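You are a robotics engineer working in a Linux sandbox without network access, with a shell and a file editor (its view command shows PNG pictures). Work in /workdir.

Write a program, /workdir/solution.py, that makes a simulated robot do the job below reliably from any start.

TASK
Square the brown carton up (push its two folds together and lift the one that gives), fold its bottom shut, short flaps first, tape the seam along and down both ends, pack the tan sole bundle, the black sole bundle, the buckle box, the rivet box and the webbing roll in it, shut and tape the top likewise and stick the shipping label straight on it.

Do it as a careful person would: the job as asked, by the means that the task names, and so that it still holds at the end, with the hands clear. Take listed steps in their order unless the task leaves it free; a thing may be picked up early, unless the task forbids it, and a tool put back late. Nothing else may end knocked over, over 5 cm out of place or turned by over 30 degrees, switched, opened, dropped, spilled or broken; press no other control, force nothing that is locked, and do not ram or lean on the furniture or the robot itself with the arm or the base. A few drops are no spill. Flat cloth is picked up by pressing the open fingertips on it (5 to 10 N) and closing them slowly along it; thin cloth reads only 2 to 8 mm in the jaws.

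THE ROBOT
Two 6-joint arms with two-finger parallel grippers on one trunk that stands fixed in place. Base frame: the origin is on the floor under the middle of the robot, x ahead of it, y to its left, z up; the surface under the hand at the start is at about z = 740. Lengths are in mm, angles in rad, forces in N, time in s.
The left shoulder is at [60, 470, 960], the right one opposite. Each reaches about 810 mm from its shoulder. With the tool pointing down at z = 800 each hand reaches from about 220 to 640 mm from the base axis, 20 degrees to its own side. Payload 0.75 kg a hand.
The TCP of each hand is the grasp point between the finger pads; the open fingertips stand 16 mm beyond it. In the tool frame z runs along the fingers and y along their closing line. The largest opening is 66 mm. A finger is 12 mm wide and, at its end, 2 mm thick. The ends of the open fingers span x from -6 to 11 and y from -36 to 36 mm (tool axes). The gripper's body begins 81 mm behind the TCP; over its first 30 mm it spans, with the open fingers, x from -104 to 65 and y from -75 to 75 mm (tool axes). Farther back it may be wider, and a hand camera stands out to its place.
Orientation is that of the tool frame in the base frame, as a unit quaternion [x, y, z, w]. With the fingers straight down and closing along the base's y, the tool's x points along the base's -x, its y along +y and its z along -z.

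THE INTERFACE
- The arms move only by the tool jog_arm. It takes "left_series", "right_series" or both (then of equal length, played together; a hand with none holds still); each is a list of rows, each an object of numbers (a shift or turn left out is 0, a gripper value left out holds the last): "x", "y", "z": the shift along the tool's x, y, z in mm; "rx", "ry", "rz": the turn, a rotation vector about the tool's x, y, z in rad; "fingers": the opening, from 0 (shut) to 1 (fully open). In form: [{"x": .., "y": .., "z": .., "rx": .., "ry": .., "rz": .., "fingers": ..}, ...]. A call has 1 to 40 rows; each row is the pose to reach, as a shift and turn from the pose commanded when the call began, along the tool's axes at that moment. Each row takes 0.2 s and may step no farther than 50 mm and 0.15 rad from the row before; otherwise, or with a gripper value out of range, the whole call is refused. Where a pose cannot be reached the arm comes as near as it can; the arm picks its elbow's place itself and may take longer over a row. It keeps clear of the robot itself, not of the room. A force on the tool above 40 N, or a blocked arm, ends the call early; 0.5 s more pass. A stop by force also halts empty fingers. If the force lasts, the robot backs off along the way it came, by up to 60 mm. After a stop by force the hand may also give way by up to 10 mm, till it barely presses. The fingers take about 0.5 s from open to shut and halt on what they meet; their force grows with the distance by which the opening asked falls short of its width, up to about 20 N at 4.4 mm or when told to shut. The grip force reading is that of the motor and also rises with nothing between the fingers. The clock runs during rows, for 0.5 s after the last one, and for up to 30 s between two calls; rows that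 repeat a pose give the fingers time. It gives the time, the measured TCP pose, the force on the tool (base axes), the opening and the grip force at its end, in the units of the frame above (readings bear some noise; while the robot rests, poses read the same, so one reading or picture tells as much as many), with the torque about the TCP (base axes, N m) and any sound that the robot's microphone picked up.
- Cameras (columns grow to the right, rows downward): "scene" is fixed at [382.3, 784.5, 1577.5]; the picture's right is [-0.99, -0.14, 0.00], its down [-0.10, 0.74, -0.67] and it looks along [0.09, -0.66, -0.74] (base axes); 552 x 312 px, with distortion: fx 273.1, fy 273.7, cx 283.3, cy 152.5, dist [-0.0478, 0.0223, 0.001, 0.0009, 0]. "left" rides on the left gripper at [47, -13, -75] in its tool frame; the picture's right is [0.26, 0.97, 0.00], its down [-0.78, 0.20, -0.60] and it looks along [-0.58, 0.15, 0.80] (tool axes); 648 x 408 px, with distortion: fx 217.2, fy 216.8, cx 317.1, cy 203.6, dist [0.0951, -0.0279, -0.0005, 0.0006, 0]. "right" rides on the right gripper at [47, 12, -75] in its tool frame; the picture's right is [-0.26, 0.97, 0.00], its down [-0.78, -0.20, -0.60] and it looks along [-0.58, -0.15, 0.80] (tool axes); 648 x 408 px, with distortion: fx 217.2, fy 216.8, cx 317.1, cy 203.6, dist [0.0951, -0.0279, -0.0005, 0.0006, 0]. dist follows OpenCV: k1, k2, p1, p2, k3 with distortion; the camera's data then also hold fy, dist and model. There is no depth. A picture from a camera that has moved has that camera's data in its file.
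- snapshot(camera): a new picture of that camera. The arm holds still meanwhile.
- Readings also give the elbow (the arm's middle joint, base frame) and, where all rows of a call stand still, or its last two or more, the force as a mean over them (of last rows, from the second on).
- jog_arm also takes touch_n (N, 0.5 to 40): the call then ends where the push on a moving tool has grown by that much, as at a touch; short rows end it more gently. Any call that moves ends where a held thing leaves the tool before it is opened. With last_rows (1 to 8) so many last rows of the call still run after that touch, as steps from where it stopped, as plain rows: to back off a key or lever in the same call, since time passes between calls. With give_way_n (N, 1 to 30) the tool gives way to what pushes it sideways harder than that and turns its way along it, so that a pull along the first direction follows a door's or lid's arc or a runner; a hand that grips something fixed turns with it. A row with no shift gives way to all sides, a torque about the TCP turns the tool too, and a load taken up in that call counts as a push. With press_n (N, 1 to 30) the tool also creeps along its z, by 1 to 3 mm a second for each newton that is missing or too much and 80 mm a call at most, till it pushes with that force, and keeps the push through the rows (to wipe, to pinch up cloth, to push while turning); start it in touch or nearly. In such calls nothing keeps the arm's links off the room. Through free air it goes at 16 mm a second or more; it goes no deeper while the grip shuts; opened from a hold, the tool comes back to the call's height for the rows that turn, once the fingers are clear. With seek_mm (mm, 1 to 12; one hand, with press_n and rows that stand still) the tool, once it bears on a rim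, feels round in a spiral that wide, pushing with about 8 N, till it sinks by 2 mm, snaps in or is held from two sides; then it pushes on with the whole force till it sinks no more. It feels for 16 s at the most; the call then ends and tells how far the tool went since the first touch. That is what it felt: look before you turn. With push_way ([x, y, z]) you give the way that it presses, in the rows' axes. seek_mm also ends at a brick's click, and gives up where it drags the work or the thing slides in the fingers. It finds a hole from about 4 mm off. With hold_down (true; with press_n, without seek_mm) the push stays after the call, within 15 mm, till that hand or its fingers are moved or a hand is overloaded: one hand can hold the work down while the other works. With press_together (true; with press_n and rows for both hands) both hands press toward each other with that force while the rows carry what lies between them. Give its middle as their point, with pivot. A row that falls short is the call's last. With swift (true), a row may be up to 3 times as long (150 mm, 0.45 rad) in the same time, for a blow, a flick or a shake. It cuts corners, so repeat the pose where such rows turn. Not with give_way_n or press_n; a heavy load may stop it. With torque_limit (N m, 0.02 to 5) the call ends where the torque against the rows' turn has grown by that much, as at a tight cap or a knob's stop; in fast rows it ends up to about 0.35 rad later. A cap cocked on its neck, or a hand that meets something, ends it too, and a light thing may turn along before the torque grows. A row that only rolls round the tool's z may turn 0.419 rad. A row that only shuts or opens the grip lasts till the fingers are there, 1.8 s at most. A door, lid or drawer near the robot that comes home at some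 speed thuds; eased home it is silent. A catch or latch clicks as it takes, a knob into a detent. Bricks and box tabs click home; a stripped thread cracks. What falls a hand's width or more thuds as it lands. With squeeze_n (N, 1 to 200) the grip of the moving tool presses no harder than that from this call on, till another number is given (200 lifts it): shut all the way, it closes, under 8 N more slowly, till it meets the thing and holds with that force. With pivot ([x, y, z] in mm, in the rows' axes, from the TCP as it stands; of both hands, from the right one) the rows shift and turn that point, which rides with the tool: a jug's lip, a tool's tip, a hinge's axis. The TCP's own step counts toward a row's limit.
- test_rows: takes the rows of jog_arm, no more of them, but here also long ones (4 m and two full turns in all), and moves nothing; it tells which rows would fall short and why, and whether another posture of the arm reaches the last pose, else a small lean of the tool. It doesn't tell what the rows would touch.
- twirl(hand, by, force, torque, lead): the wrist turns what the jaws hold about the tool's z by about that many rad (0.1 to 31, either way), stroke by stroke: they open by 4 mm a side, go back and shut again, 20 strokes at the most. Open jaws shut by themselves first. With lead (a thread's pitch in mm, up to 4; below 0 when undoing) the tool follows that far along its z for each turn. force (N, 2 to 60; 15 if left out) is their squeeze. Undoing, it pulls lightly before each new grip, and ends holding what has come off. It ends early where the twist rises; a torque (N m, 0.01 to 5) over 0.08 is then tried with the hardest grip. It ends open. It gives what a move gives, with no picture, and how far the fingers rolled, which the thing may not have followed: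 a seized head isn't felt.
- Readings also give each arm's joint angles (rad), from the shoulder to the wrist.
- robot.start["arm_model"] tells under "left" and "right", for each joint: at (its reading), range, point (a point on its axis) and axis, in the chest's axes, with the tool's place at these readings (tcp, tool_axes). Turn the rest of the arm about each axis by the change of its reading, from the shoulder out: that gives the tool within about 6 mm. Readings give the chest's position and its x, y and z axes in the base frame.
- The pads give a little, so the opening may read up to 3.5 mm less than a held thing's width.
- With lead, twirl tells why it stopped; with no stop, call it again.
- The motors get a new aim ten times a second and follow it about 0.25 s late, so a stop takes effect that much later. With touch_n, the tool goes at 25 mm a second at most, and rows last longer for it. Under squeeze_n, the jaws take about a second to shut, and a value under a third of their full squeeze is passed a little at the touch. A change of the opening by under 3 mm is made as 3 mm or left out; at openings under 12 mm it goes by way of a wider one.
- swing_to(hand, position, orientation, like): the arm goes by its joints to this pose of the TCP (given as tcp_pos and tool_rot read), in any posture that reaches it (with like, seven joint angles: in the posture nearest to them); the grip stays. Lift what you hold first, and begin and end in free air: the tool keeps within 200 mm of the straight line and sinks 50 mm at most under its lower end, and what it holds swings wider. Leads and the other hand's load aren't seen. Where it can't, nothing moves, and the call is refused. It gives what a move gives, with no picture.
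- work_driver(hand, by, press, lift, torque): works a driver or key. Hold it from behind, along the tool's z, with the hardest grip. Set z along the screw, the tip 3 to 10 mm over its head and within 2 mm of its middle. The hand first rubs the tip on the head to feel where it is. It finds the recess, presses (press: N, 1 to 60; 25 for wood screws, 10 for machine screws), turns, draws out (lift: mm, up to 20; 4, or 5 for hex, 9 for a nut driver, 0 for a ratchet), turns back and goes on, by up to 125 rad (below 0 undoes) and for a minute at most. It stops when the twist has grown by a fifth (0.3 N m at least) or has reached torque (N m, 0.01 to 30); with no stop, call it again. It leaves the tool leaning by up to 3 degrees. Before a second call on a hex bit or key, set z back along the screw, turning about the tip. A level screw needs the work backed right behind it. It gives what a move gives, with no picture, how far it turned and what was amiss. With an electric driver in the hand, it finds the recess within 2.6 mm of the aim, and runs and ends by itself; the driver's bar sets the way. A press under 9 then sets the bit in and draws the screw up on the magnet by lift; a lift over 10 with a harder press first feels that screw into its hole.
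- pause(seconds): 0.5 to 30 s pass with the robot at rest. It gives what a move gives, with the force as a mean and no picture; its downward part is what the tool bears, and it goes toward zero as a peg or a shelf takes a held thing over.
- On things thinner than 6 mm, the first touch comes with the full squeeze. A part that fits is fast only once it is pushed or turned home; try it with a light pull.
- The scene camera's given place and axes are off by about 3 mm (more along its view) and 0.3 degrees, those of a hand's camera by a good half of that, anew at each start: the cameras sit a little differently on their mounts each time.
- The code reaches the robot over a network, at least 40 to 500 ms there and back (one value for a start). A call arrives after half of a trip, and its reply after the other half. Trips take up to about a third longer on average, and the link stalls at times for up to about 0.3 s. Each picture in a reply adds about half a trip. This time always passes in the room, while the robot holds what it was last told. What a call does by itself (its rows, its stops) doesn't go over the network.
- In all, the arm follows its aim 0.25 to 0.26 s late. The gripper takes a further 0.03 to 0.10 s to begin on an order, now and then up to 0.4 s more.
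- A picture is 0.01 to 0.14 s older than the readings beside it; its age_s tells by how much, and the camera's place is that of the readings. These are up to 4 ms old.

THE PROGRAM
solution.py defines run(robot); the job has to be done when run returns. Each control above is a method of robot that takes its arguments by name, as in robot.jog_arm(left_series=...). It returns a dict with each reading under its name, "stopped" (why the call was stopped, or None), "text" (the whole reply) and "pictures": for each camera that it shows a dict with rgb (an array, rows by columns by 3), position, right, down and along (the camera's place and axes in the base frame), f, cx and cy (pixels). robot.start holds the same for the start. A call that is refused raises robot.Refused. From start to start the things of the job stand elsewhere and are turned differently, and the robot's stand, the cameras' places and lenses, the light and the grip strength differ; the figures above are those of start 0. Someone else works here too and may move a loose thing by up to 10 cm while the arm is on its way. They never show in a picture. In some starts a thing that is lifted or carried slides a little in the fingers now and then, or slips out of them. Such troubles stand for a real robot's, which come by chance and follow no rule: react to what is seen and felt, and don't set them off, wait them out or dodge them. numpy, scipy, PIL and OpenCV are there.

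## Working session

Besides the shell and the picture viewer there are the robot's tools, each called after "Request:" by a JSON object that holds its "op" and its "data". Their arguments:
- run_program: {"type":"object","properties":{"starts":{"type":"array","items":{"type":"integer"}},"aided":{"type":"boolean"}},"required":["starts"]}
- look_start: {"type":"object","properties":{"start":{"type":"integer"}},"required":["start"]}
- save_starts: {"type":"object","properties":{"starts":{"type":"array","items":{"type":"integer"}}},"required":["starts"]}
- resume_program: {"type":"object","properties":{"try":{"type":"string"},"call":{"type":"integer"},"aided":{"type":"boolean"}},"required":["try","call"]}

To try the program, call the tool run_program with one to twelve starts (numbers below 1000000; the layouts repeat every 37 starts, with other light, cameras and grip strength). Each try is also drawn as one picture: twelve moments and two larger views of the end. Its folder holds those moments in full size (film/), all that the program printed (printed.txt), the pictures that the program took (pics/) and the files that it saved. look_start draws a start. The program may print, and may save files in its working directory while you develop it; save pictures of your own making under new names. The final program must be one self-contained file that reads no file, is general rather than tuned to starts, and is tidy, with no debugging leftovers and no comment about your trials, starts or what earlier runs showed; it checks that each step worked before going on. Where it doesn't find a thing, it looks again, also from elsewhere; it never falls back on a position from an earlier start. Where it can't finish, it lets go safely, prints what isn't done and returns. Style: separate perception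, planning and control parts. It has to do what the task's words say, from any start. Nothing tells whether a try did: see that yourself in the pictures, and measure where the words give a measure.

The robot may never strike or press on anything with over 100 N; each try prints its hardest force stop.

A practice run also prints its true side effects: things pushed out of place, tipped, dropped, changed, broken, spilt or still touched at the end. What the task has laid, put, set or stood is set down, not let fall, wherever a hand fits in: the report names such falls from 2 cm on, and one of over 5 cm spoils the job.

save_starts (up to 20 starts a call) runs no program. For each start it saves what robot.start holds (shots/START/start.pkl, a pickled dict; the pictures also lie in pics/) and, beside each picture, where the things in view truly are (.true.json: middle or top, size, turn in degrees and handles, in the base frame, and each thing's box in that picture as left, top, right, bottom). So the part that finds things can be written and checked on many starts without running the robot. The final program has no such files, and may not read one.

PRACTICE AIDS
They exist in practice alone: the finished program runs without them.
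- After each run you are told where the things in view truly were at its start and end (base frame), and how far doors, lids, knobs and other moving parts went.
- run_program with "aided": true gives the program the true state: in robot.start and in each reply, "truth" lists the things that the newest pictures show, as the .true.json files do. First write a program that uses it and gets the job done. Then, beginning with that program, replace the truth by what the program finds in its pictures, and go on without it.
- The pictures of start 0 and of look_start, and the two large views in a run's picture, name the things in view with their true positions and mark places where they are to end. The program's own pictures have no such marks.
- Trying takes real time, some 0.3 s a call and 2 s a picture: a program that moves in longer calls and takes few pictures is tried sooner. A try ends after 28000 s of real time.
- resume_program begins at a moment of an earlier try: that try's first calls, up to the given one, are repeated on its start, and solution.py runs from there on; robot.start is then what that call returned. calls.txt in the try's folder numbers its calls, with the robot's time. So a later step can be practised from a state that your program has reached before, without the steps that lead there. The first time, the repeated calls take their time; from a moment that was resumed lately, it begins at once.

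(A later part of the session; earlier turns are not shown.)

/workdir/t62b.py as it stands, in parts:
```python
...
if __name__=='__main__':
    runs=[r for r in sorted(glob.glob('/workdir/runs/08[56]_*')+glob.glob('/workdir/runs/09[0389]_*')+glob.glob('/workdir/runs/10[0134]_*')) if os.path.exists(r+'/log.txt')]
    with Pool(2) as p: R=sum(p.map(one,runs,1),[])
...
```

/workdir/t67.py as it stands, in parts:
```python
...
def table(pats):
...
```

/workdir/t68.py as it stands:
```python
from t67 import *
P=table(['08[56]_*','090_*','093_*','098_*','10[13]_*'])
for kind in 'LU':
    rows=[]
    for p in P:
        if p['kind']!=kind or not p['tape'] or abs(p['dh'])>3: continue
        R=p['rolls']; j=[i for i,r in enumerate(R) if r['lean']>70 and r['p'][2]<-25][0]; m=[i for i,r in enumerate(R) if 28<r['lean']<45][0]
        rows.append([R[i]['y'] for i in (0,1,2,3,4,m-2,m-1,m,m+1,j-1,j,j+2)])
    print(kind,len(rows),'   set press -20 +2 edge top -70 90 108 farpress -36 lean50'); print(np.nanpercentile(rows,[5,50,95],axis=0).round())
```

Request:
{"op": "run_program", "data": {"starts": [490,493,474,464,442,265,247,408], "aided": true}}

```text
start 490: the program ran to its end; ended at 1309 s after 733 calls; force stops 0; side effects: none; picture: runs/105_start490/film.png
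truly, at the start (base frame, mm): tan sole bundle middle [438.0, -178.0, 768.0], turned -95.0 degrees; brown carton inside top [455.0, 167.0, 823.0], turned -100.0 degrees; black sole bundle middle [426.0, -267.0, 768.0], turned -95.0 degrees; buckle box middle [592.0, -191.0, 767.0], turned -102.0 degrees; rivet box middle [582.0, -268.0, 765.0], turned -102.0 degrees; webbing roll middle [556.0, -348.0, 761.0], turned -98.0 degrees; shipping label middle [525.0, 510.0, 824.0], turned -90.0 degrees; brown carton left bottom flap middle [418.0, 204.0, 748.0], turned to 0.0 degrees (shut 90.0, open 0.0); brown carton front bottom flap middle [409.0, 174.0, 742.0], turned to 0.0 degrees (shut 90.0, open 0.0); brown carton back bottom flap middle [383.0, 17.0, 751.0], turned to 0.0 degrees (shut 90.0, open 0.0); brown carton left wall middle [504.0, 189.0, 748.0], turned to 2.0 degrees (shut 90.0, open 0.0); red tape gun middle [454.0, 360.0, 778.0], turned 0.0 degrees; brown carton back wall middle [473.0, 2.0, 751.0], turned to 178.0 degrees (shut 90.0, open 0.0); brown carton left top flap middle [591.0, 174.0, 748.0], turned to 0.0 degrees (shut 90.0, open 0.0); brown carton front top flap middle [589.0, 144.0, 742.0], turned to 0.0 degrees (shut 90.0, open 0.0); tape and label board middle [460.0, 435.0, 744.0], turned -90.0 degrees
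truly, at the end (base frame, mm): brown carton middle [443.0, -34.0, 792.0], turned -124.0 degrees; shipping label middle [341.0, 32.0, 845.0], turned -34.0 degrees; red tape gun middle [459.0, 363.0, 778.0], turned 1.0 degrees; tape and label board middle [460.0, 435.0, 744.0], turned -90.0 degrees; sample board middle [492.0, -263.0, 744.0], turned -97.0 degrees; label feeder middle [551.0, 510.0, 786.0], turned -90.0 degrees; brown carton left top flap middle [415.0, 70.0, 839.0], turned to 90.0 degrees (shut 90.0, open 0.0); brown carton left wall middle [437.0, 104.0, 792.0], turned to 90.0 degrees (shut 90.0, open 0.0); brown carton right top flap middle [336.0, -48.0, 839.0], turned to 90.0 degrees (shut 90.0, open 0.0); brown carton right wall middle [313.0, -82.0, 792.0], turned to 90.0 degrees (shut 90.0, open 0.0); brown carton back top flap middle [341.0, 34.0, 843.0], turned to 90.2 degrees (shut 90.0, open 0.0); brown carton back wall middle [307.0, 57.0, 792.0], turned to 90.0 degrees (shut 90.0, open 0.0); brown carton front top flap middle [410.0, -12.0, 843.0], turned to 90.3 degrees (shut 90.0, open 0.0)
truly, parts that move: brown carton left bottom flap turns from 90 (shut) to 0 (open) degrees: 0 at the start, 0 to 136 on the way, 89.7 at the end; brown carton front bottom flap turns from 90 (shut) to 0 (open) degrees: 0 at the start, -0.1 to 90.3 on the way, 90.1 at the end; brown carton back bottom flap turns from 90 (shut) to 0 (open) degrees: 0 at the start, -5.8 to 90.3 on the way, 90 at the end; brown carton left wall turns from 90 (shut) to 0 (open) degrees: 2 at the start, 2 to 135 on the way, 90 at the end; brown carton back wall turns from 90 (shut) to 0 (open) degrees: 178 at the start, 45 to 178 on the way, 90 at the end; brown carton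 left top flap turns from 90 (shut) to 0 (open) degrees: 0 at the start, 0 to 134.5 on the way, 90 at the end; brown carton front top flap turns from 90 (shut) to 0 (open) degrees: 0 at the start, -75.6 to 90.3 on the way, 90.3 at the end; brown carton right bottom flap turns from 90 (shut) to 0 (open) degrees: -0 at the start, -0 to 130.2 on the way, 89.7 at the end
731 finished

start 493: the program ran to its end; ended at 1336 s after 772 calls; force stops 0; side effects: none; picture: runs/105_start493/film.png
truly, at the start (base frame, mm): tan sole bundle middle [370.0, -340.0, 768.0], turned -66.0 degrees; brown carton inside top [363.0, 58.0, 823.0], turned -92.0 degrees; black sole bundle middle [403.0, -425.0, 768.0], turned -66.0 degrees; buckle box middle [512.0, -278.0, 767.0], turned -73.0 degrees; rivet box middle [540.0, -351.0, 765.0], turned -73.0 degrees; webbing roll middle [556.0, -434.0, 761.0], turned -69.0 degrees; shipping label middle [493.0, 410.0, 824.0], turned -88.0 degrees; brown carton left bottom flap middle [321.0, 90.0, 748.0], turned to 0.0 degrees (shut 90.0, open 0.0); brown carton front bottom flap middle [316.0, 60.0, 742.0], turned to 0.0 degrees (shut 90.0, open 0.0); brown carton left wall middle [409.0, 87.0, 748.0], turned to 2.0 degrees (shut 90.0, open 0.0); brown carton back bottom flap middle [311.0, -100.0, 751.0], turned to 0.0 degrees (shut 90.0, open 0.0); brown carton left top flap middle [496.0, 84.0, 748.0], turned to 0.0 degrees (shut 90.0, open 0.0); brown carton back wall middle [402.0, -103.0, 751.0], turned to 178.0 degrees (shut 90.0, open 0.0); brown carton front top flap middle [499.0, 54.0, 742.0], turned to 0.0 degrees (shut 90.0, open 0.0); brown carton back top flap middle [493.0, -106.0, 751.0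], turned to 0.0 degrees (shut 90.0, open 0.0); red tape gun middle [426.0, 258.0, 778.0], turned 2.0 degrees
truly, at the end (base frame, mm): brown carton middle [456.0, -71.0, 792.0], turned -125.0 degrees; shipping label middle [355.0, -4.0, 845.0], turned -35.0 degrees; red tape gun middle [425.0, 258.0, 778.0], turned 1.0 degrees; tape and label board middle [430.0, 333.0, 744.0], turned -88.0 degrees; label feeder middle [519.0, 411.0, 786.0], turned -88.0 degrees; sample board middle [459.0, -389.0, 744.0], turned -70.0 degrees; brown carton right top flap middle [348.0, -83.0, 839.0], turned to 90.0 degrees (shut 90.0, open 0.0); brown carton right wall middle [324.0, -116.0, 792.0], turned to 89.8 degrees (shut 90.0, open 0.0); brown carton front top flap middle [423.0, -48.0, 843.0], turned to 90.3 degrees (shut 90.0, open 0.0); brown carton left top flap middle [430.0, 34.0, 839.0], turned to 90.0 degrees (shut 90.0, open 0.0); brown carton left wall middle [453.0, 67.0, 792.0], turned to 89.8 degrees (shut 90.0, open 0.0); brown carton back top flap middle [355.0, -1.0, 843.0], turned to 90.2 degrees (shut 90.0, open 0.0)
truly, parts that move: brown carton left bottom flap turns from 90 (shut) to 0 (open) degrees: 0 at the start, -1.4 to 131.9 on the way, 89.7 at the end; brown carton front bottom flap turns from 90 (shut) to 0 (open) degrees: 0 at the start, -0.8 to 90.3 on the way, 90.1 at the end; brown carton left wall turns from 90 (shut) to 0 (open) degrees: 2 at the start, 2 to 135 on the way, 89.8 at the end; brown carton back bottom flap turns from 90 (shut) to 0 (open) degrees: 0 at the start, -5.8 to 90.3 on the way, 90 at the end; brown carton left top flap turns from 90 (shut) to 0 (open) degrees: 0 at the start, 0 to 134.9 on the way, 90 at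 the end; brown carton back wall turns from 90 (shut) to 0 (open) degrees: 178 at the start, 45 to 178 on the way, 90.2 at the end; brown carton front top flap turns from 90 (shut) to 0 (open) degrees: 0 at the start, -76.2 to 90.3 on the way, 90.3 at the end; brown carton back top flap turns from 90 (shut) to 0 (open) degrees: 0 at the start, -79.3 to 90.3 on the way, 90.2 at the end
424 Trouble: a move was stopped: stopped in row 6 (right hand): the held thing left the tool; the commanded pose is now the measured one
770 finished

start 474: the program ran to its end; ended at 1457 s after 747 calls; force stops 0; side effects: none; picture: runs/105_start474/film.png
truly, at the start (base frame, mm): brown carton middle [411.0, 9.0, 742.0], turned -86.0 degrees; tan sole bundle middle [404.0, -336.0, 768.0], turned -91.0 degrees; brown carton inside top [366.0, 6.0, 823.0], turned -86.0 degrees; black sole bundle middle [398.0, -426.0, 768.0], turned -91.0 degrees; buckle box middle [559.0, -338.0, 767.0], turned -98.0 degrees; rivet box middle [554.0, -416.0, 765.0], turned -98.0 degrees; webbing roll middle [533.0, -498.0, 761.0], turned -94.0 degrees; shipping label middle [525.0, 360.0, 824.0], turned -90.0 degrees; brown carton left bottom flap middle [321.0, 33.0, 748.0], turned to 0.0 degrees (shut 90.0, open 0.0); brown carton front bottom flap middle [320.0, 2.0, 742.0], turned to 0.0 degrees (shut 90.0, open 0.0); brown carton right bottom flap middle [337.0, -187.0, 745.0], turned to -0.0 degrees (shut 90.0, open 0.0); brown carton left wall middle [409.0, 39.0, 748.0], turned to 2.0 degrees (shut 90.0, open 0.0); sample board middle [464.0, -415.0, 744.0], turned -94.0 degrees; brown carton back bottom flap middle [331.0, -157.0, 751.0], turned to 0.0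 degrees (shut 90.0, open 0.0); brown carton back wall middle [422.0, -151.0, 751.0], turned to 178.0 degrees (shut 90.0, open 0.0); brown carton left top flap middle [496.0, 45.0, 748.0], turned to 0.0 degrees (shut 90.0, open 0.0)
truly, at the end (base frame, mm): brown carton middle [450.0, -100.0, 792.0], turned -129.0 degrees; shipping label middle [355.0, -25.0, 845.0], turned -39.0 degrees; sample board middle [463.0, -415.0, 744.0], turned -94.0 degrees; label feeder middle [551.0, 360.0, 786.0], turned -90.0 degrees; tape and label board middle [460.0, 285.0, 744.0], turned -90.0 degrees; brown carton right top flap middle [342.0, -103.0, 839.0], turned to 90.0 degrees (shut 90.0, open 0.0); red tape gun middle [456.0, 214.0, 778.0], turned 1.0 degrees; brown carton right wall middle [316.0, -134.0, 792.0], turned to 90.1 degrees (shut 90.0, open 0.0); brown carton front top flap middle [419.0, -74.0, 843.0], turned to 90.3 degrees (shut 90.0, open 0.0); brown carton back top flap middle [355.0, -22.0, 843.0], turned to 90.2 degrees (shut 90.0, open 0.0); brown carton left top flap middle [432.0, 7.0, 839.0], turned to 90.0 degrees (shut 90.0, open 0.0)
truly, parts that move: brown carton left bottom flap turns from 90 (shut) to 0 (open) degrees: 0 at the start, -1.2 to 132 on the way, 89.8 at the end; brown carton front bottom flap turns from 90 (shut) to 0 (open) degrees: 0 at the start, -0.2 to 90.3 on the way, 90 at the end; brown carton right bottom flap turns from 90 (shut) to 0 (open) degrees: -0 at the start, -0 to 140 on the way, 89.7 at the end; brown carton left wall turns from 90 (shut) to 0 (open) degrees: 2 at the start, 2 to 135 on the way, 90.1 at the end; brown carton back bottom flap turns from 90 (shut) to 0 (open) degrees: 0 at the start,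 -5.9 to 90.3 on the way, 90 at the end; brown carton back wall turns from 90 (shut) to 0 (open) degrees: 178 at the start, 45 to 178 on the way, 89.9 at the end; brown carton left top flap turns from 90 (shut) to 0 (open) degrees: 0 at the start, 0 to 135.7 on the way, 90 at the end; brown carton back top flap turns from 90 (shut) to 0 (open) degrees: 0 at the start, -77.1 to 90.3 on the way, 90.2 at the end
745 finished

start 464: the program ran to its end; ended at 1343 s after 761 calls; force stops 0; side effects: none; picture: runs/105_start464/film.png
truly, at the start (base frame, mm): brown carton middle [378.0, 48.0, 742.0], turned -87.0 degrees; tan sole bundle middle [359.0, -280.0, 768.0], turned -82.0 degrees; brown carton inside top [333.0, 46.0, 823.0], turned -87.0 degrees; black sole bundle middle [367.0, -370.0, 768.0], turned -82.0 degrees; buckle box middle [513.0, -259.0, 767.0], turned -89.0 degrees; rivet box middle [519.0, -337.0, 765.0], turned -89.0 degrees; webbing roll middle [511.0, -421.0, 761.0], turned -85.0 degrees; shipping label middle [503.0, 409.0, 824.0], turned -92.0 degrees; brown carton left bottom flap middle [288.0, 73.0, 748.0], turned to 0.0 degrees (shut 90.0, open 0.0); brown carton front bottom flap middle [286.0, 43.0, 742.0], turned to 0.0 degrees (shut 90.0, open 0.0); brown carton left wall middle [376.0, 79.0, 748.0], turned to 2.0 degrees (shut 90.0, open 0.0); sample board middle [430.0, -349.0, 744.0], turned -85.0 degrees; brown carton back bottom flap middle [296.0, -117.0, 751.0], turned to 0.0 degrees (shut 90.0, open 0.0); brown carton left top flap middle [463.0, 84.0, 748.0], turned to 0.0 degrees (shut 90.0, open 0.0); brown carton front top flap middle [469.0, 54.0, 742.0], turned to 0.0 degrees (shut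 90.0, open 0.0); brown carton back wall middle [387.0, -111.0, 751.0], turned to 178.0 degrees (shut 90.0, open 0.0)
truly, at the end (base frame, mm): brown carton middle [446.0, -67.0, 792.0], turned -123.0 degrees; shipping label middle [343.0, -4.0, 845.0], turned -33.0 degrees; sample board middle [430.0, -349.0, 744.0], turned -85.0 degrees; red tape gun middle [442.0, 258.0, 778.0], turned -2.0 degrees; tape and label board middle [436.0, 336.0, 744.0], turned -92.0 degrees; label feeder middle [529.0, 409.0, 786.0], turned -92.0 degrees; brown carton right top flap middle [338.0, -82.0, 839.0], turned to 90.0 degrees (shut 90.0, open 0.0); brown carton right wall middle [316.0, -116.0, 792.0], turned to 90.0 degrees (shut 90.0, open 0.0); brown carton front top flap middle [411.0, -45.0, 843.0], turned to 90.3 degrees (shut 90.0, open 0.0); brown carton left top flap middle [416.0, 38.0, 839.0], turned to 90.0 degrees (shut 90.0, open 0.0); brown carton left wall middle [438.0, 72.0, 792.0], turned to 90.0 degrees (shut 90.0, open 0.0); brown carton back top flap middle [343.0, 0.0, 843.0], turned to 90.2 degrees (shut 90.0, open 0.0); brown carton back wall middle [308.0, 23.0, 792.0], turned to 90.0 degrees (shut 90.0, open 0.0)
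truly, parts that move: brown carton left bottom flap turns from 90 (shut) to 0 (open) degrees: 0 at the start, 0 to 137.8 on the way, 89.8 at the end; brown carton front bottom flap turns from 90 (shut) to 0 (open) degrees: 0 at the start, -0.7 to 90.3 on the way, 90.1 at the end; brown carton left wall turns from 90 (shut) to 0 (open) degrees: 2 at the start, 2 to 135 on the way, 90 at the end; brown carton back bottom flap turns from 90 (shut) to 0 (open) degrees: 0 at the start, -7.5 to 90.3 on the way, 90 at the end; brown carton left top flap turns from 90 (shut) to 0 (open) degrees: 0 at the start, 0 to 135.8 on the way, 90 at the end; brown carton front top flap turns from 90 (shut) to 0 (open) degrees: 0 at the start, -77 to 90.3 on the way, 90.3 at the end; brown carton back wall turns from 90 (shut) to 0 (open) degrees: 178 at the start, 45 to 178 on the way, 90 at the end; brown carton back top flap turns from 90 (shut) to 0 (open) degrees: 0 at the start, -80.5 to 90.3 on the way, 90.2 at the end
759 finished

start 442: the program ran to its end; ended at 1373 s after 738 calls; force stops 0; side effects: none; picture: runs/105_start442/film.png
truly, at the start (base frame, mm): tan sole bundle middle [405.0, -327.0, 768.0], turned -85.0 degrees; brown carton inside top [443.0, 19.0, 823.0], turned -96.0 degrees; black sole bundle middle [407.0, -417.0, 768.0], turned -85.0 degrees; buckle box middle [560.0, -315.0, 767.0], turned -92.0 degrees; rivet box middle [562.0, -393.0, 765.0], turned -92.0 degrees; webbing roll middle [549.0, -477.0, 761.0], turned -88.0 degrees; shipping label middle [525.0, 360.0, 824.0], turned -90.0 degrees; brown carton left bottom flap middle [403.0, 53.0, 748.0], turned to 0.0 degrees (shut 90.0, open 0.0); brown carton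 front bottom flap middle [396.0, 24.0, 742.0], turned to 0.0 degrees (shut 90.0, open 0.0); sample board middle [472.0, -401.0, 744.0], turned -88.0 degrees; brown carton left wall middle [490.0, 44.0, 748.0], turned to 2.0 degrees (shut 90.0, open 0.0); red tape gun middle [454.0, 210.0, 778.0], turned 0.0 degrees; brown carton right bottom flap middle [379.0, -166.0, 745.0], turned to -0.0 degrees (shut 90.0, open 0.0); brown carton right wall middle [466.0, -175.0, 745.0], turned to 2.0 degrees (shut 90.0, open 0.0); brown carton back bottom flap middle [379.0, -135.0, 751.0], turned to 0.0 degrees (shut 90.0, open 0.0); brown carton back wall middle [469.0, -145.0, 751.0], turned to 178.0 degrees (shut 90.0, open 0.0)
truly, at the end (base frame, mm): brown carton middle [450.0, -96.0, 792.0], turned -124.0 degrees; shipping label middle [350.0, -27.0, 845.0], turned -34.0 degrees; sample board middle [472.0, -401.0, 744.0], turned -88.0 degrees; brown carton right top flap middle [342.0, -108.0, 839.0], turned to 90.0 degrees (shut 90.0, open 0.0); tape and label board middle [460.0, 285.0, 744.0], turned -90.0 degrees; label feeder middle [551.0, 360.0, 786.0], turned -90.0 degrees; red tape gun middle [455.0, 216.0, 778.0], turned 1.0 degrees; brown carton right wall middle [319.0, -142.0, 792.0], turned to 90.0 degrees (shut 90.0, open 0.0); brown carton front top flap middle [416.0, -73.0, 843.0], turned to 90.3 degrees (shut 90.0, open 0.0); brown carton back top flap middle [348.0, -26.0, 843.0], turned to 90.2 degrees (shut 90.0, open 0.0); brown carton left top flap middle [422.0, 10.0, 839.0], turned to 90.0 degrees (shut 90.0, open 0.0); brown carton left wall middle [445.0, 43.0, 792.0], turned to 90.0 degrees (shut 90.0, open 0.0)
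truly, parts that move: brown carton left bottom flap turns from 90 (shut) to 0 (open) degrees: 0 at the start, 0 to 134.1 on the way, 89.7 at the end; brown carton front bottom flap turns from 90 (shut) to 0 (open) degrees: 0 at the start, -0.5 to 90.3 on the way, 90 at the end; brown carton left wall turns from 90 (shut) to 0 (open) degrees: 2 at the start, 2 to 135 on the way, 90 at the end; brown carton right bottom flap turns from 90 (shut) to 0 (open) degrees: -0 at the start, -0 to 137.7 on the way, 89.7 at the end; brown carton right wall turns from 90 (shut) to 0 (open) degrees: 2 at the start, 2 to 92.5 on the way, 90 at the end; brown carton back bottom flap turns from 90 (shut) to 0 (open) degrees: 0 at the start, -5.6 to 90.3 on the way, 90 at the end; brown carton back wall turns from 90 (shut) to 0 (open) degrees: 178 at the start, 45 to 178 on the way, 90 at the end; brown carton back top flap turns from 90 (shut) to 0 (open) degrees: 0 at the start, -78.9 to 90.3 on the way, 90.2 at the end
736 finished

start 265: the program ran to its end; ended at 2007 s after 1081 calls; force stops 0; side effects: none; picture: runs/105_start265/film.png
truly, at the start (base frame, mm): tan sole bundle middle [393.0, -234.0, 768.0], turned -91.0 degrees; brown carton inside top [337.0, 33.0, 823.0], turned -21.0 degrees; black sole bundle middle [387.0, -324.0, 768.0], turned -91.0 degrees; buckle box middle [548.0, -236.0, 767.0], turned -98.0 degrees; rivet box middle [543.0, -314.0, 765.0], turned -98.0 degrees; webbing roll middle [523.0, -396.0, 761.0], turned -94.0 degrees; shipping label middle [494.0, 457.0, 824.0], turned -92.0 degrees; brown carton left wall middle [325.0, 86.0, 748.0], turned to 2.0 degrees (shut 90.0, open 0.0); brown carton left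 top flap middle [356.0, 167.0, 748.0], turned to 0.0 degrees (shut 90.0, open 0.0); brown carton front top flap middle [386.0, 160.0, 742.0], turned to 0.0 degrees (shut 90.0, open 0.0); brown carton left bottom flap middle [294.0, 4.0, 748.0], turned to 0.0 degrees (shut 90.0, open 0.0); brown carton front bottom flap middle [320.0, -10.0, 742.0], turned to 0.0 degrees (shut 90.0, open 0.0); red tape gun middle [417.0, 310.0, 778.0], turned -2.0 degrees; sample board middle [453.0, -313.0, 744.0], turned -94.0 degrees; brown carton back wall middle [502.0, 18.0, 751.0], turned to 178.0 degrees (shut 90.0, open 0.0); brown carton back top flap middle [535.0, 103.0, 751.0], turned to 0.0 degrees (shut 90.0, open 0.0)
truly, at the end (base frame, mm): brown carton middle [447.0, -66.0, 792.0], turned -124.0 degrees; shipping label middle [346.0, -1.0, 845.0], turned -33.0 degrees; red tape gun middle [422.0, 317.0, 778.0], turned 0.0 degrees; tape and label board middle [427.0, 384.0, 744.0], turned -92.0 degrees; sample board middle [453.0, -326.0, 744.0], turned -92.0 degrees; label feeder middle [521.0, 455.0, 786.0], turned -92.0 degrees; brown carton right top flap middle [340.0, -79.0, 839.0], turned to 90.0 degrees (shut 90.0, open 0.0); brown carton right wall middle [316.0, -113.0, 792.0], turned to 90.0 degrees (shut 90.0, open 0.0); brown carton front top flap middle [413.0, -43.0, 843.0], turned to 90.3 degrees (shut 90.0, open 0.0); brown carton left top flap middle [419.0, 39.0, 839.0], turned to 90.0 degrees (shut 90.0, open 0.0); brown carton left wall middle [442.0, 72.0, 792.0], turned to 90.0 degrees (shut 90.0, open 0.0); brown carton back top flap middle [346.0, 3.0, 843.0], turned to 90.3 degrees (shut 90.0, open 0.0); brown carton back wall middle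 [312.0, 26.0, 792.0], turned to 90.0 degrees (shut 90.0, open 0.0)
truly, parts that move: brown carton left wall turns from 90 (shut) to 0 (open) degrees: 2 at the start, 2 to 135 on the way, 90 at the end; brown carton left top flap turns from 90 (shut) to 0 (open) degrees: 0 at the start, -0.1 to 136.1 on the way, 90 at the end; brown carton front top flap turns from 90 (shut) to 0 (open) degrees: 0 at the start, -74 to 90.3 on the way, 90.3 at the end; brown carton left bottom flap turns from 90 (shut) to 0 (open) degrees: 0 at the start, -0.2 to 138.2 on the way, 89.7 at the end; brown carton front bottom flap turns from 90 (shut) to 0 (open) degrees: 0 at the start, -0.7 to 90.3 on the way, 90.1 at the end; brown carton back wall turns from 90 (shut) to 0 (open) degrees: 178 at the start, 45 to 178 on the way, 90 at the end; brown carton back top flap turns from 90 (shut) to 0 (open) degrees: 0 at the start, -77.4 to 90.3 on the way, 90.3 at the end; brown carton back bottom flap turns from 90 (shut) to 0 (open) degrees: 0 at the start, -4.9 to 90.3 on the way, 90 at the end
166 Trouble: neither fold gives
683 Trouble: a move was stopped: stopped in row 5 (right hand): the held thing left the tool; the commanded pose is now the measured one
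1079 finished

start 247: the program ran to its end; ended at 1449 s after 717 calls; force stops 0; side effects: none; picture: runs/105_start247/film.png
truly, at the start (base frame, mm): brown carton middle [426.0, 95.0, 742.0], turned -74.0 degrees; tan sole bundle middle [393.0, -244.0, 768.0], turned -83.0 degrees; brown carton inside top [383.0, 83.0, 823.0], turned -74.0 degrees; black sole bundle middle [400.0, -334.0, 768.0], turned -83.0 degrees; buckle box middle [547.0, -224.0, 767.0], turned -90.0 degrees; rivet box middle [553.0, -302.0, 765.0], turned -90.0 degrees; webbing roll middle [544.0, -386.0, 761.0], turned -86.0 degrees; shipping label middle [521.0, 457.0, 824.0], turned -91.0 degrees; brown carton left bottom flap middle [334.0, 101.0, 748.0], turned to 0.0 degrees (shut 90.0, open 0.0); brown carton front bottom flap middle [338.0, 71.0, 742.0], turned to 0.0 degrees (shut 90.0, open 0.0); brown carton left wall middle [418.0, 124.0, 748.0], turned to 2.0 degrees (shut 90.0, open 0.0); brown carton back bottom flap middle [381.0, -83.0, 751.0], turned to 0.0 degrees (shut 90.0, open 0.0); brown carton left top flap middle [502.0, 148.0, 748.0], turned to 0.0 degrees (shut 90.0, open 0.0); sample board middle [463.0, -314.0, 744.0], turned -86.0 degrees; brown carton front top flap middle [514.0, 120.0, 742.0], turned to 0.0 degrees (shut 90.0, open 0.0); brown carton back wall middle [469.0, -59.0, 751.0], turned to 178.0 degrees (shut 90.0, open 0.0)
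truly, at the end (base frame, mm): brown carton middle [450.0, -72.0, 792.0], turned -118.0 degrees; shipping label middle [342.0, -19.0, 845.0], turned -28.0 degrees; red tape gun middle [448.0, 312.0, 778.0], turned 0.0 degrees; tape and label board middle [454.0, 384.0, 744.0], turned -91.0 degrees; sample board middle [463.0, -314.0, 744.0], turned -86.0 degrees; brown carton right top flap middle [344.0, -96.0, 839.0], turned to 90.0 degrees (shut 90.0, open 0.0); label feeder middle [547.0, 457.0, 786.0], turned -91.0 degrees; brown carton right wall middle [325.0, -132.0, 792.0], turned to 89.6 degrees (shut 90.0, open 0.0); brown carton front top flap middle [415.0, -53.0, 843.0], turned to 90.3 degrees (shut 90.0, open 0.0); brown carton left top flap middle [412.0, 29.0, 839.0], turned to 90.0 degrees (shut 90.0, open 0.0); brown carton left wall middle [431.0, 64.0, 792.0], turned to 89.6 degrees (shut 90.0, open 0.0); brown carton back top flap middle [342.0, -15.0, 843.0], turned to 90.2 degrees (shut 90.0, open 0.0)
truly, parts that move: brown carton left bottom flap turns from 90 (shut) to 0 (open) degrees: 0 at the start, 0 to 134.5 on the way, 89.7 at the end; brown carton front bottom flap turns from 90 (shut) to 0 (open) degrees: 0 at the start, -1 to 90.3 on the way, 90.1 at the end; brown carton left wall turns from 90 (shut) to 0 (open) degrees: 2 at the start, 2 to 135 on the way, 89.6 at the end; brown carton back bottom flap turns from 90 (shut) to 0 (open) degrees: 0 at the start, -6.6 to 90.3 on the way, 90 at the end; brown carton left top flap turns from 90 (shut) to 0 (open) degrees: 0 at the start, 0 to 136.7 on the way, 90 at the end; brown carton front top flap turns from 90 (shut) to 0 (open) degrees: 0 at the start, -76.8 to 90.3 on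 the way, 90.3 at the end; brown carton back wall turns from 90 (shut) to 0 (open) degrees: 178 at the start, 45 to 178 on the way, 90.4 at the end; brown carton right bottom flap turns from 90 (shut) to 0 (open) degrees: -0 at the start, -0 to 138 on the way, 89.7 at the end
715 finished

start 408: the program ran to its end; ended at 1473 s after 715 calls; force stops 0; side effects: none; picture: runs/105_start408/film.png
truly, at the start (base frame, mm): tan sole bundle middle [405.0, -250.0, 768.0], turned -87.0 degrees; brown carton inside top [395.0, 100.0, 823.0], turned -90.0 degrees; black sole bundle middle [405.0, -340.0, 768.0], turned -87.0 degrees; buckle box middle [560.0, -242.0, 767.0], turned -94.0 degrees; rivet box middle [560.0, -320.0, 765.0], turned -94.0 degrees; webbing roll middle [545.0, -403.0, 761.0], turned -90.0 degrees; shipping label middle [525.0, 460.0, 824.0], turned -90.0 degrees; brown carton left bottom flap middle [353.0, 130.0, 748.0], turned to 0.0 degrees (shut 90.0, open 0.0); brown carton front bottom flap middle [349.0, 100.0, 742.0], turned to 0.0 degrees (shut 90.0, open 0.0); brown carton left wall middle [440.0, 130.0, 748.0], turned to 2.0 degrees (shut 90.0, open 0.0); brown carton back bottom flap middle [349.0, -60.0, 751.0], turned to 0.0 degrees (shut 90.0, open 0.0); brown carton right bottom flap middle [353.0, -90.0, 745.0], turned to -0.0 degrees (shut 90.0, open 0.0); brown carton left top flap middle [527.0, 130.0, 748.0], turned to 0.0 degrees (shut 90.0, open 0.0); brown carton back wall middle [440.0, -60.0, 751.0], turned to 178.0 degrees (shut 90.0, open 0.0); sample board middle [470.0, -325.0, 744.0], turned -90.0 degrees; brown carton front top flap middle [531.0, 100.0, 742.0], turned to 0.0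 degrees (shut 90.0, open 0.0)
truly, at the end (base frame, mm): brown carton middle [447.0, -73.0, 792.0], turned -129.0 degrees; shipping label middle [348.0, -2.0, 845.0], turned -39.0 degrees; red tape gun middle [457.0, 314.0, 778.0], turned 1.0 degrees; tape and label board middle [460.0, 385.0, 744.0], turned -90.0 degrees; sample board middle [470.0, -325.0, 744.0], turned -90.0 degrees; label feeder middle [551.0, 460.0, 786.0], turned -90.0 degrees; brown carton right top flap middle [337.0, -77.0, 839.0], turned to 90.0 degrees (shut 90.0, open 0.0); brown carton right wall middle [312.0, -109.0, 792.0], turned to 88.9 degrees (shut 90.0, open 0.0); brown carton front top flap middle [416.0, -47.0, 843.0], turned to 90.3 degrees (shut 90.0, open 0.0); brown carton left top flap middle [428.0, 32.0, 839.0], turned to 90.0 degrees (shut 90.0, open 0.0); brown carton left wall middle [453.0, 65.0, 792.0], turned to 88.9 degrees (shut 90.0, open 0.0); brown carton back top flap middle [350.0, 2.0, 843.0], turned to 90.2 degrees (shut 90.0, open 0.0); brown carton back wall middle [318.0, 28.0, 792.0], turned to 91.1 degrees (shut 90.0, open 0.0)
truly, parts that move: brown carton left bottom flap turns from 90 (shut) to 0 (open) degrees: 0 at the start, -1.1 to 135.2 on the way, 89.7 at the end; brown carton front bottom flap turns from 90 (shut) to 0 (open) degrees: 0 at the start, -0.3 to 90.3 on the way, 90 at the end; brown carton left wall turns from 90 (shut) to 0 (open) degrees: 2 at the start, 2 to 135 on the way, 88.9 at the end; brown carton back bottom flap turns from 90 (shut) to 0 (open) degrees: 0 at the start, -6.3 to 90.3 on the way, 90 at the end; brown carton right bottom flap turns from 90 (shut) to 0 (open) degrees: -0 at the start, -0 to 141.1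 on the way, 89.7 at the end; brown carton left top flap turns from 90 (shut) to 0 (open) degrees: 0 at the start, 0 to 135.4 on the way, 90 at the end; brown carton back wall turns from 90 (shut) to 0 (open) degrees: 178 at the start, 45 to 178 on the way, 91.1 at the end; brown carton front top flap turns from 90 (shut) to 0 (open) degrees: 0 at the start, -79.3 to 90.3 on the way, 90.3 at the end
393 Trouble: a move was stopped: stopped in row 5 (right hand): the held thing left the tool; the commanded pose is now the measured one
713 finished
```

```bash
cd /workdir && cp keep/final_102.py solution.py; rm -rf keep/src_105; cp -r src keep/src_105
python3 t65.py '105_*'; sed -i "s/^P=table(.*/P=table(sys.argv[1:])/; s/m=\[i for i,r in enumerate(R) if 28<r\['lean'\]<45\]\[0\]/m=[i for i,r in enumerate(R) if 29<r['lean']<45][0]/" t68.py; python3 t68.py '105_*'; for r in runs/105_*; do echo -n "$r gun picks $(grep -c '> pick_up left' $r/log.txt): "; grep "    gun " $r/log.txt | sed 's/.*gun//; s/ \+/ /g' | tr '\n' ';'; echo; done; grep -E "> |TROUBLE|==|SEEN" runs/105_start265/log.txt | sed 's/ \+/ /g' | cut -d' ' -f2,5- | cut -c1-120 | awk '$1<420'
```

```text
18 passes; dh [-1.  -1.  -0.8 -0.7 -0.5 -0.2 -0.1]
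105_start265 403 L d 3 2 h-0.8 ..############# start [1, 0, 0, 0] lag 20.0 F -1.0 true [-126.0, -4.0, -41.0] end y 0.0 [1, 0, 0, 0]
105_start265 474 L d 2 3 h-1.0 ############### start [0, 1, 0, 1] lag 22.0 F -2.0 true [-126.0, -7.0, -54.0] end y -0.0 [0, 1, 0, 0]
105_start265 915 U d 1 5 h-0.9 ..############# start [1, 0, 0, 0] lag 24.0 F -3.0 true [-126.0, -4.0, -51.0] end y 0.0 [1, 1, 1, 0]
105_start265 986 U d 0 5 h-0.8 ############### start [0, 0, 1, 0] lag 20.0 F -1.0 true [-126.0, -1.0, -43.0] end y 2.0 [0, 1, 2, 1]
105_start474 255 L d 10 -4 h-0.4 ############### start [0, 1, 0, 1] lag 14.0 F -4.0 true [-126.0, 3.0, -51.0] end y 0.0 [0, 1, 1, 0]
L 9    set press -20 +2 edge top -70 90 108 farpress -36 lean50
[[ -2.  -9. -11. -11.  -6.  -8.  -5.  -3.  -2.  -5.  -6.  -7.]
 [  4.   2.  -2.  -7.  -2.  -2.   0.  -0.  -0.  -2.   1.  -2.]
 [  9.   4.   3.  -1.   4.   5.   5.   4.   4.  14.  19.  19.]]
U 9    set press -20 +2 edge top -70 90 108 farpress -36 lean50
[[  0.  -4.  -8. -10.  -7.  -6.  -1.  -2.  -2.  -2.  -1.  -3.]
 [  4.   1.  -2.  -5.  -1.  -0.   2.   2.   3.   2.   3.  -0.]
 [  8.   4.   2.  -2.   2.   4.   6.   5.   5.   8.  14.  15.]]
runs/105_start247 gun picks 2:  [ 3. -0. -0.] TRUE -0 -3; [4. 0. 2.] TRUE 1 -1;
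runs/105_start265 gun picks 4:  [ 3. 0. -9.] TRUE 1 -7; [ 3. -0. -9.] TRUE 1 -5; [ 3. 0. -13.] TRUE 2 -10; [ 2. 0. -15.] TRUE 2 -9; [ 4. 0. -10.] TRUE 2 -5; [ 4. 0. -12.] TRUE 2 -4; [ 2. 0. -9.] TRUE 0 -6; [ 1. 0. -12.] TRUE 0 -6;
runs/105_start408 gun picks 2:  [-2. -0. 3.] TRUE -0 5; [0. 0. 4.] TRUE 1 6;
runs/105_start442 gun picks 2:  [ 1. 0. -11.] TRUE -0 -17; [ -1. 0. -16.] TRUE -1 -14; [ 1. 0. -10.] TRUE 2 -14; [ 2. -0. -11.] TRUE 2 -16;
runs/105_start464 gun picks 2:  [ 2. 0. -7.] TRUE 0 -6; [ 2. -0. -4.] TRUE -0 -4;
runs/105_start474 gun picks 2:  [ -2. 0. -12.] TRUE 1 -17; [ -1. -0. -14.] TRUE 0 -18; [1. 0. 5.] TRUE 0 -2;
runs/105_start490 gun picks 2:  [6. 0. 1.] TRUE 1 2; [ 6. -0. 2.] TRUE 1 2;
runs/105_start493 gun picks 2:  [-2. 0. 1.] TRUE -3 -1; [-1. -0. -1.] TRUE -1 -3;
0 == 0 finding the things
32 == 1 squaring the carton up
32 > shift_flat T 378,103 h12.0 sh2 
64 SEEN T 379,98 h11.8 sh2 (0.73) TRUE T 378,105 h11.6 sh2 
64 > shift_flat T 455,100 h0.0 sh2 
94 SEEN T 455,103 h-0.2 sh2 (0.73) TRUE T 456,103 h-0.2 sh2 
94 > open_tube
166 TROUBLE neither fold gives ['square_up', 'open_tube']
166 > recover
176 SEEN T 472,72 h-7.4 sh2 (0.83) TRUE T 475,82 h-7.4 sh2 
176 > shift_flat T 455,100 h0.0 sh2 
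205 SEEN T 453,96 h-0.4 sh2 (0.77) TRUE T 454,103 h-0.5 sh2 
205 > open_tube
246 SEEN T 460,-32 h-1.2 sh57 (0.79) TRUE T 461,-29 h-1.0 sh57 
246 > stand_carton L 380,-45 h88.0 sh80 f0 l0 b0 r0
268 SEEN L 384,-40 h88.9 sh82 f1 l-2 b2 r0 (0.73) TRUE L 382,-38 h88.4 sh80 f0 l-0 b0 r-0
268 == 2 folding the bottom shut
268 > fold_short_flap right
293 SEEN L 383,-34 h88.0 sh89 f1 l-3 b-0 r73 (0.80) TRUE L 384,-29 h88.3 sh88 f0 l-0 b0 r80
293 > fold_short_flap left
318 SEEN L 385,-27 h88.0 sh93 f1 l73 b0 r73 (0.77) TRUE L 385,-23 h88.2 sh92 f1 l80 b0 r80
318 > fold_long_flaps L 385,-18 h44.2 sh93 f60 l60 b60 r60
361 SEEN L 381,-12 h49.1 sh90 f30 l85 b35 r85 (0.82) TRUE L 382,-9 h48.6 sh90 f31 l86 b36 r86
361 == 3 taping the bottom
361 > bend (92,) (35, -35)
380 SEEN L 380,-12 h49.6 sh90 f48 l85 b50 r85 (0.80) TRUE L 381,-8 h48.7 sh90 f50 l87 b50 r87
380 > pick_up left gun
1845s put_back left
1882s U 384,-17 h49.6 sh90 f90 l90 b89 r90 (0.82) TRUE U 384,-12 h48.8 sh90 f90 l90 b90 r90
1882s 13 sticking the label on
1882s peel_label
1908s lay_label
1944s U 384,-19 h50.0 sh90 f89 l90 b89 r90 (0.80) TRUE U 384,-14 h49.3 sh90 f90 l90 b90 r90
1944s wipe_label
1999s U 378,-22 h55.7 sh89 f86 l90 b88 r90 (0.73) TRUE U 379,-20 h55.8 sh90 f90 l90 b90 r90
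```

```bash
cd /workdir && cat > t69.py <<'E'
from t67 import *
P=table(['08[56]_*','090_*','093_*','098_*','10[135]_*'])
rows=[]
for p in P:
    R=p['rolls']
    if not p['tape']: continue
    rows.append((R[2]['lag'][0],p['run'][:3]+p['run'][9:]+p['kind'],'lag',[int(r['lag'][0]) for r in R[1:4]],'F',[int(r['F'][0]) for r in R[:4]],'w',R[2]['w'],'x',[int(r['t'][0]) for r in R[:4]],'z',[int(r['t'][2]) for r in R[:4]],'y',[int(r['y']) for r in R[1:3]],[r['heard'].replace('rip','r').replace('snap','S').replace(', ','') for r in R[:7]],''.join('.' if v<0.09 else '#' for v in p['tape'][:3])))
rows.sort(key=lambda r:-r[0])
for k,r in enumerate(rows):
    if k<14 or '.' in r[-1] or k%20==0: print(*[str(x).replace(', ',' ').replace("'",'') if not isinstance(x,list) or not isinstance(x[0],str) else '|'.join(x) for x in r[1:]])
print(np.percentile([r[0] for r in rows],[0,10,50,90,100]))
E
python3 t69.py; grep -n "def yield\|def compliance\|def sag\|def aim" -A12 src/*.py | grep -v dev | head -50 | cut -c1-170; awk '$1>=403 && $1<=414' runs/105_start265/log.txt | sed 's/ \+/ /g; s/ sh90 f90 l90 b90 r90//g' | cut -d' ' -f2,5- | cut -c1-140
```

```text
090265U lag [24 27 27] F [-7 -9 -5 -3] w 24.1 x [-126 -125 -125 -115] z [-38 -41 -16 11] y [-11 -11] |r||r|||r ###
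105265L lag [22 27 26] F [-7 -9 0 4] w 24.1 x [-125 -126 -127 -123] z [-49 -54 -25 7] y [-9 -11] ||r||r|| ###
098442L lag [23 26 39] F [-7 -11 1 1] w 23.8 x [-125 -126 -126 -87] z [-41 -42 -8 17] y [0 -3] |r|r||||r ###
101464U lag [21 26 26] F [-7 -8 -4 -2] w 23.7 x [-125 -126 -127 -125] z [-43 -46 -22 1] y [-17 -17] |r|r|r|||r ###
105265U lag [24 26 25] F [-6 -9 -5 -2] w 23.8 x [-127 -126 -124 -126] z [-45 -51 -25 -3] y [-3 -6] |r|||||Sr ..#
090242U lag [20 25 26] F [-6 -8 -5 -3] w 23.6 x [-126 -124 -125 -126] z [-44 -47 -24 -2] y [-16 -14] |r||r|r|| ###
090265L lag [24 25 35] F [-8 -10 1 -2] w 23.8 x [-128 -126 -125 -87] z [-35 -38 -4 20] y [-9 -13] |r||||| ###
098442L lag [22 25 25] F [-7 -8 -2 3] w 23.5 x [-126 -124 -125 -117] z [-49 -51 -27 10] y [-12 -16] ||r||r|| ###
101464L lag [22 25 24] F [-6 -10 -4 2] w 23.7 x [-126 -126 -125 -125] z [-45 -48 -24 4] y [-11 -12] |r||r|r|| ###
105265L lag [20 25 25] F [-7 -8 -2 2] w 23.8 x [-128 -126 -126 -115] z [-38 -41 -11 13] y [-4 -8] |r|||||Sr ..#
105265U lag [20 25 23] F [-7 -8 -4 -3] w 23.8 x [-127 -126 -126 -117] z [-40 -43 -19 10] y [2 0] |||r|||r ###
105442L lag [23 25 39] F [-6 -10 1 6] w 23.5 x [-126 -125 -124 -87] z [-42 -45 -12 16] y [4 1] |r|r||r||r ###
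090265U lag [21 24 24] F [-7 -9 -5 -2] w 23.8 x [-129 -125 -127 -125] z [-47 -50 -28 -4] y [-20 -19] ||r||||Sr ..#
098442U lag [19 24 24] F [-7 -10 -7 -3] w 23.5 x [-125 -125 -125 -118] z [-41 -43 -18 8] y [-16 -15] |r|r|r|||r ###
103502L lag [20 23 23] F [-7 -9 -4 -1] w 23.8 x [-127 -126 -125 -118] z [-44 -47 -22 9] y [-7 -9] |r|r||r|| ###
101464U lag [17 22 20] F [-7 -9 -5 -1] w 23.0 x [-131 -125 -127 -117] z [-40 -40 -19 9] y [-15 -17] |r|||||Sr ..#
101474L lag [15 18 38] F [-8 -10 -2 6] w 22.4 x [-128 -124 -125 -90] z [-40 -41 -13 17] y [-6 -9] |r|r||||r ###
105474U lag [11 15 20] F [-6 -7 -6 -3] w 22.4 x [-128 -126 -124 -115] z [-42 -44 -20 10] y [4 2] |r|r|r|||r ###
101474U lag [11 12 21] F [-6 -8 -6 -3] w 22.0 x [-127 -126 -124 -114] z [-39 -41 -15 12] y [-6 -7] |r|r||||r ###
103490U lag [9 12 15] F [-5 -10 -5 -4] w 22.0 x [-126 -124 -126 -122] z [-43 -44 -20 5] y [-19 -23] ||||||r ..#
[11. 12. 17. 25. 27.]
src/control.py:51:    def sag(self, q):
src/control.py-52-        """How far the joints yield to gravity, to the load and to the push that the hand is to give."""
src/control.py-53-        axes, points, links = joint_axes(self.side, q)
src/control.py-54-        torque = (np.cross(axes, place(links[3], self.push_at) - points) @ self.push
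src/control.py-55-                  + np.cross(axes, place(links[3], self.weight_at) - points)[:, 2] * self.weight) / 1000
src/control.py-56-        return (SAG * gravity_levers(self.side, q)).sum(1) - COMPLIANCE * torque
src/control.py-57-
src/control.py-58-    @property
src/control.py-59-    def pose(self):
src/control.py-60-        """Where the tool is believed to be."""
src/control.py-61-        return forward(self.side, self.q + self.offset)
src/control.py-62-
src/control.py-63-    @property
--
src/control.py:90:    def aim(self, q):
src/control.py-91-        """The joint command that brings the readings to q."""
src/control.py-92-        return q - self.sag(q) + FRICTION_BAND * self.way + self.bias
src/control.py-93-
src/control.py-94-    def postures(self, poses):
src/control.py-95-        """The joint readings to aim for along a list of poses."""
src/control.py-96-        q, found = self.q_goal + self.offset, []
src/control.py-97-        for T in poses:
src/control.py-98-            after = nearest_posture(self.side, T, q)
src/control.py-99-            if after is None or joint_margin(after) < 0.03 or np.abs(after - q).max() > 0.9:
src/control.py-100-                raise Trouble(f'the {self.side} arm cannot reach {np.round(T[:3, 3])}')
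src/control.py-101-            q = after
src/control.py-102-            found.append(q - self.offset)
403 SHUT L 380,-12 h49.6 TRUE L 383,-10 h48.8
408 roller [-127. 2. -42.] lean -0 lag[-2. -0. 1.] F[-7. -7. -3.] w21.8 TRUE [-128. 3. -38.] lean -1 L 383,-10 h48.8
409 !! heard: rip
409 roller [-106. -6. -39.] lean -1 lag[20. -8. 4.] F[-8. -5. -3.] w23.5 TRUE [-126. -4. -41.] lean 5 L 383,-10 h48.8
410 roller [-100. -8. -10.] lean -2 lag[ 25. -10. 10.] F[-2. 3. -6.] w23.8 TRUE [-126. -6. -11.] lean 6 L 383,-10 h48.8
411 roller [-100. -10. 13.] lean -2 lag[ 25. -12. 11.] F[ 2. 5. -5.] w22.7 TRUE [-115. -5. 13.] lean 3 L 383,-10 h48.8
412 roller [-102. -5. 19.] lean 3 lag[10. -4. 1.] F[-5. -7. -2.] w21.8 TRUE [-103. -2. 19.] lean 2 L 383,-10 h48.8
413 roller [-98. -6. 19.] lean 5 lag[-2. 2. -0.] F[-5. -6. -1.] w21.8 TRUE [-97. -3. 20.] lean 4 L 383,-10 h48.8
414 !! heard: snap, rip
414 roller [-99. -5. 15.] lean 5 lag[-3. 3. 1.] F[-4. -5. 3.] w21.8 TRUE [-99. -3. 15.] lean 5 L 383,-10 h48.8
```

```bash
cd /workdir && ls && ls keep | tail -20 && cmp solution.py keep/final_102.py && echo same && wc -l src/*.py solution.py
```

```text
K.py
an1.py
an2.py
an3.py
an4.py
b.sh
cache
cal1.py
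cal2.py
cal3.py
colors.py
design.py
e1.py
ed.py
endviews.py
exp.py
fb.sh
jl.py
keep
lay.py
layouts.pkl
lg.py
lg2.sh
lib0.py
midviews.py
mklay.py
mock.py
mockall.sh
mont.py
p1.py
p2.py
p3.py
p4.py
p5.py
pics
pics.py
plot.py
rb.sh
runs
shots
solution.py
src
src_ctx3
start0
t1.py
t10.py
t11.py
t12.py
t13.py
t14.py
t15.py
t16.py
t17.py
t18.py
t19.py
t2.py
t20.py
t21.py
t22.py
t23.py
t24.py
t25.py
t26.py
t27.py
t28.py
t29.py
t3.py
t30.py
t31.py
t32.py
t33.py
t34.py
t35.py
t36.py
t37.py
t38.py
t39.py
t4.py
t40.py
t41.py
t42.py
t43.py
t44.py
t45.py
t46.py
t47.py
t48.py
t49.py
t5.py
t50.py
t51.py
t52.py
t53.py
t54.py
t55.py
t56.py
t57.py
t58.py
t59.py
t6.py
t60.py
t61.py
t62.py
t62b.py
t63.py
t64.py
t65.py
t66.py
t67.py
t68.py
t69.py
t7.py
t8.py
t9.py
tlib.py
tr.py
truecal.pkl
truthutil.py
v
vlib.py
final_090.py
final_091.py
final_096.py
final_102.py
src_090
src_091
src_096
src_101
src_102
src_105
same
   260 src/control.py
   208 src/dev.py
    94 src/dev0.py
   134 src/dev_old.py
   877 src/job.py
   201 src/kin.py
   812 src/percept.py
   603 src/plan.py
  2753 solution.py
  5942 total
```

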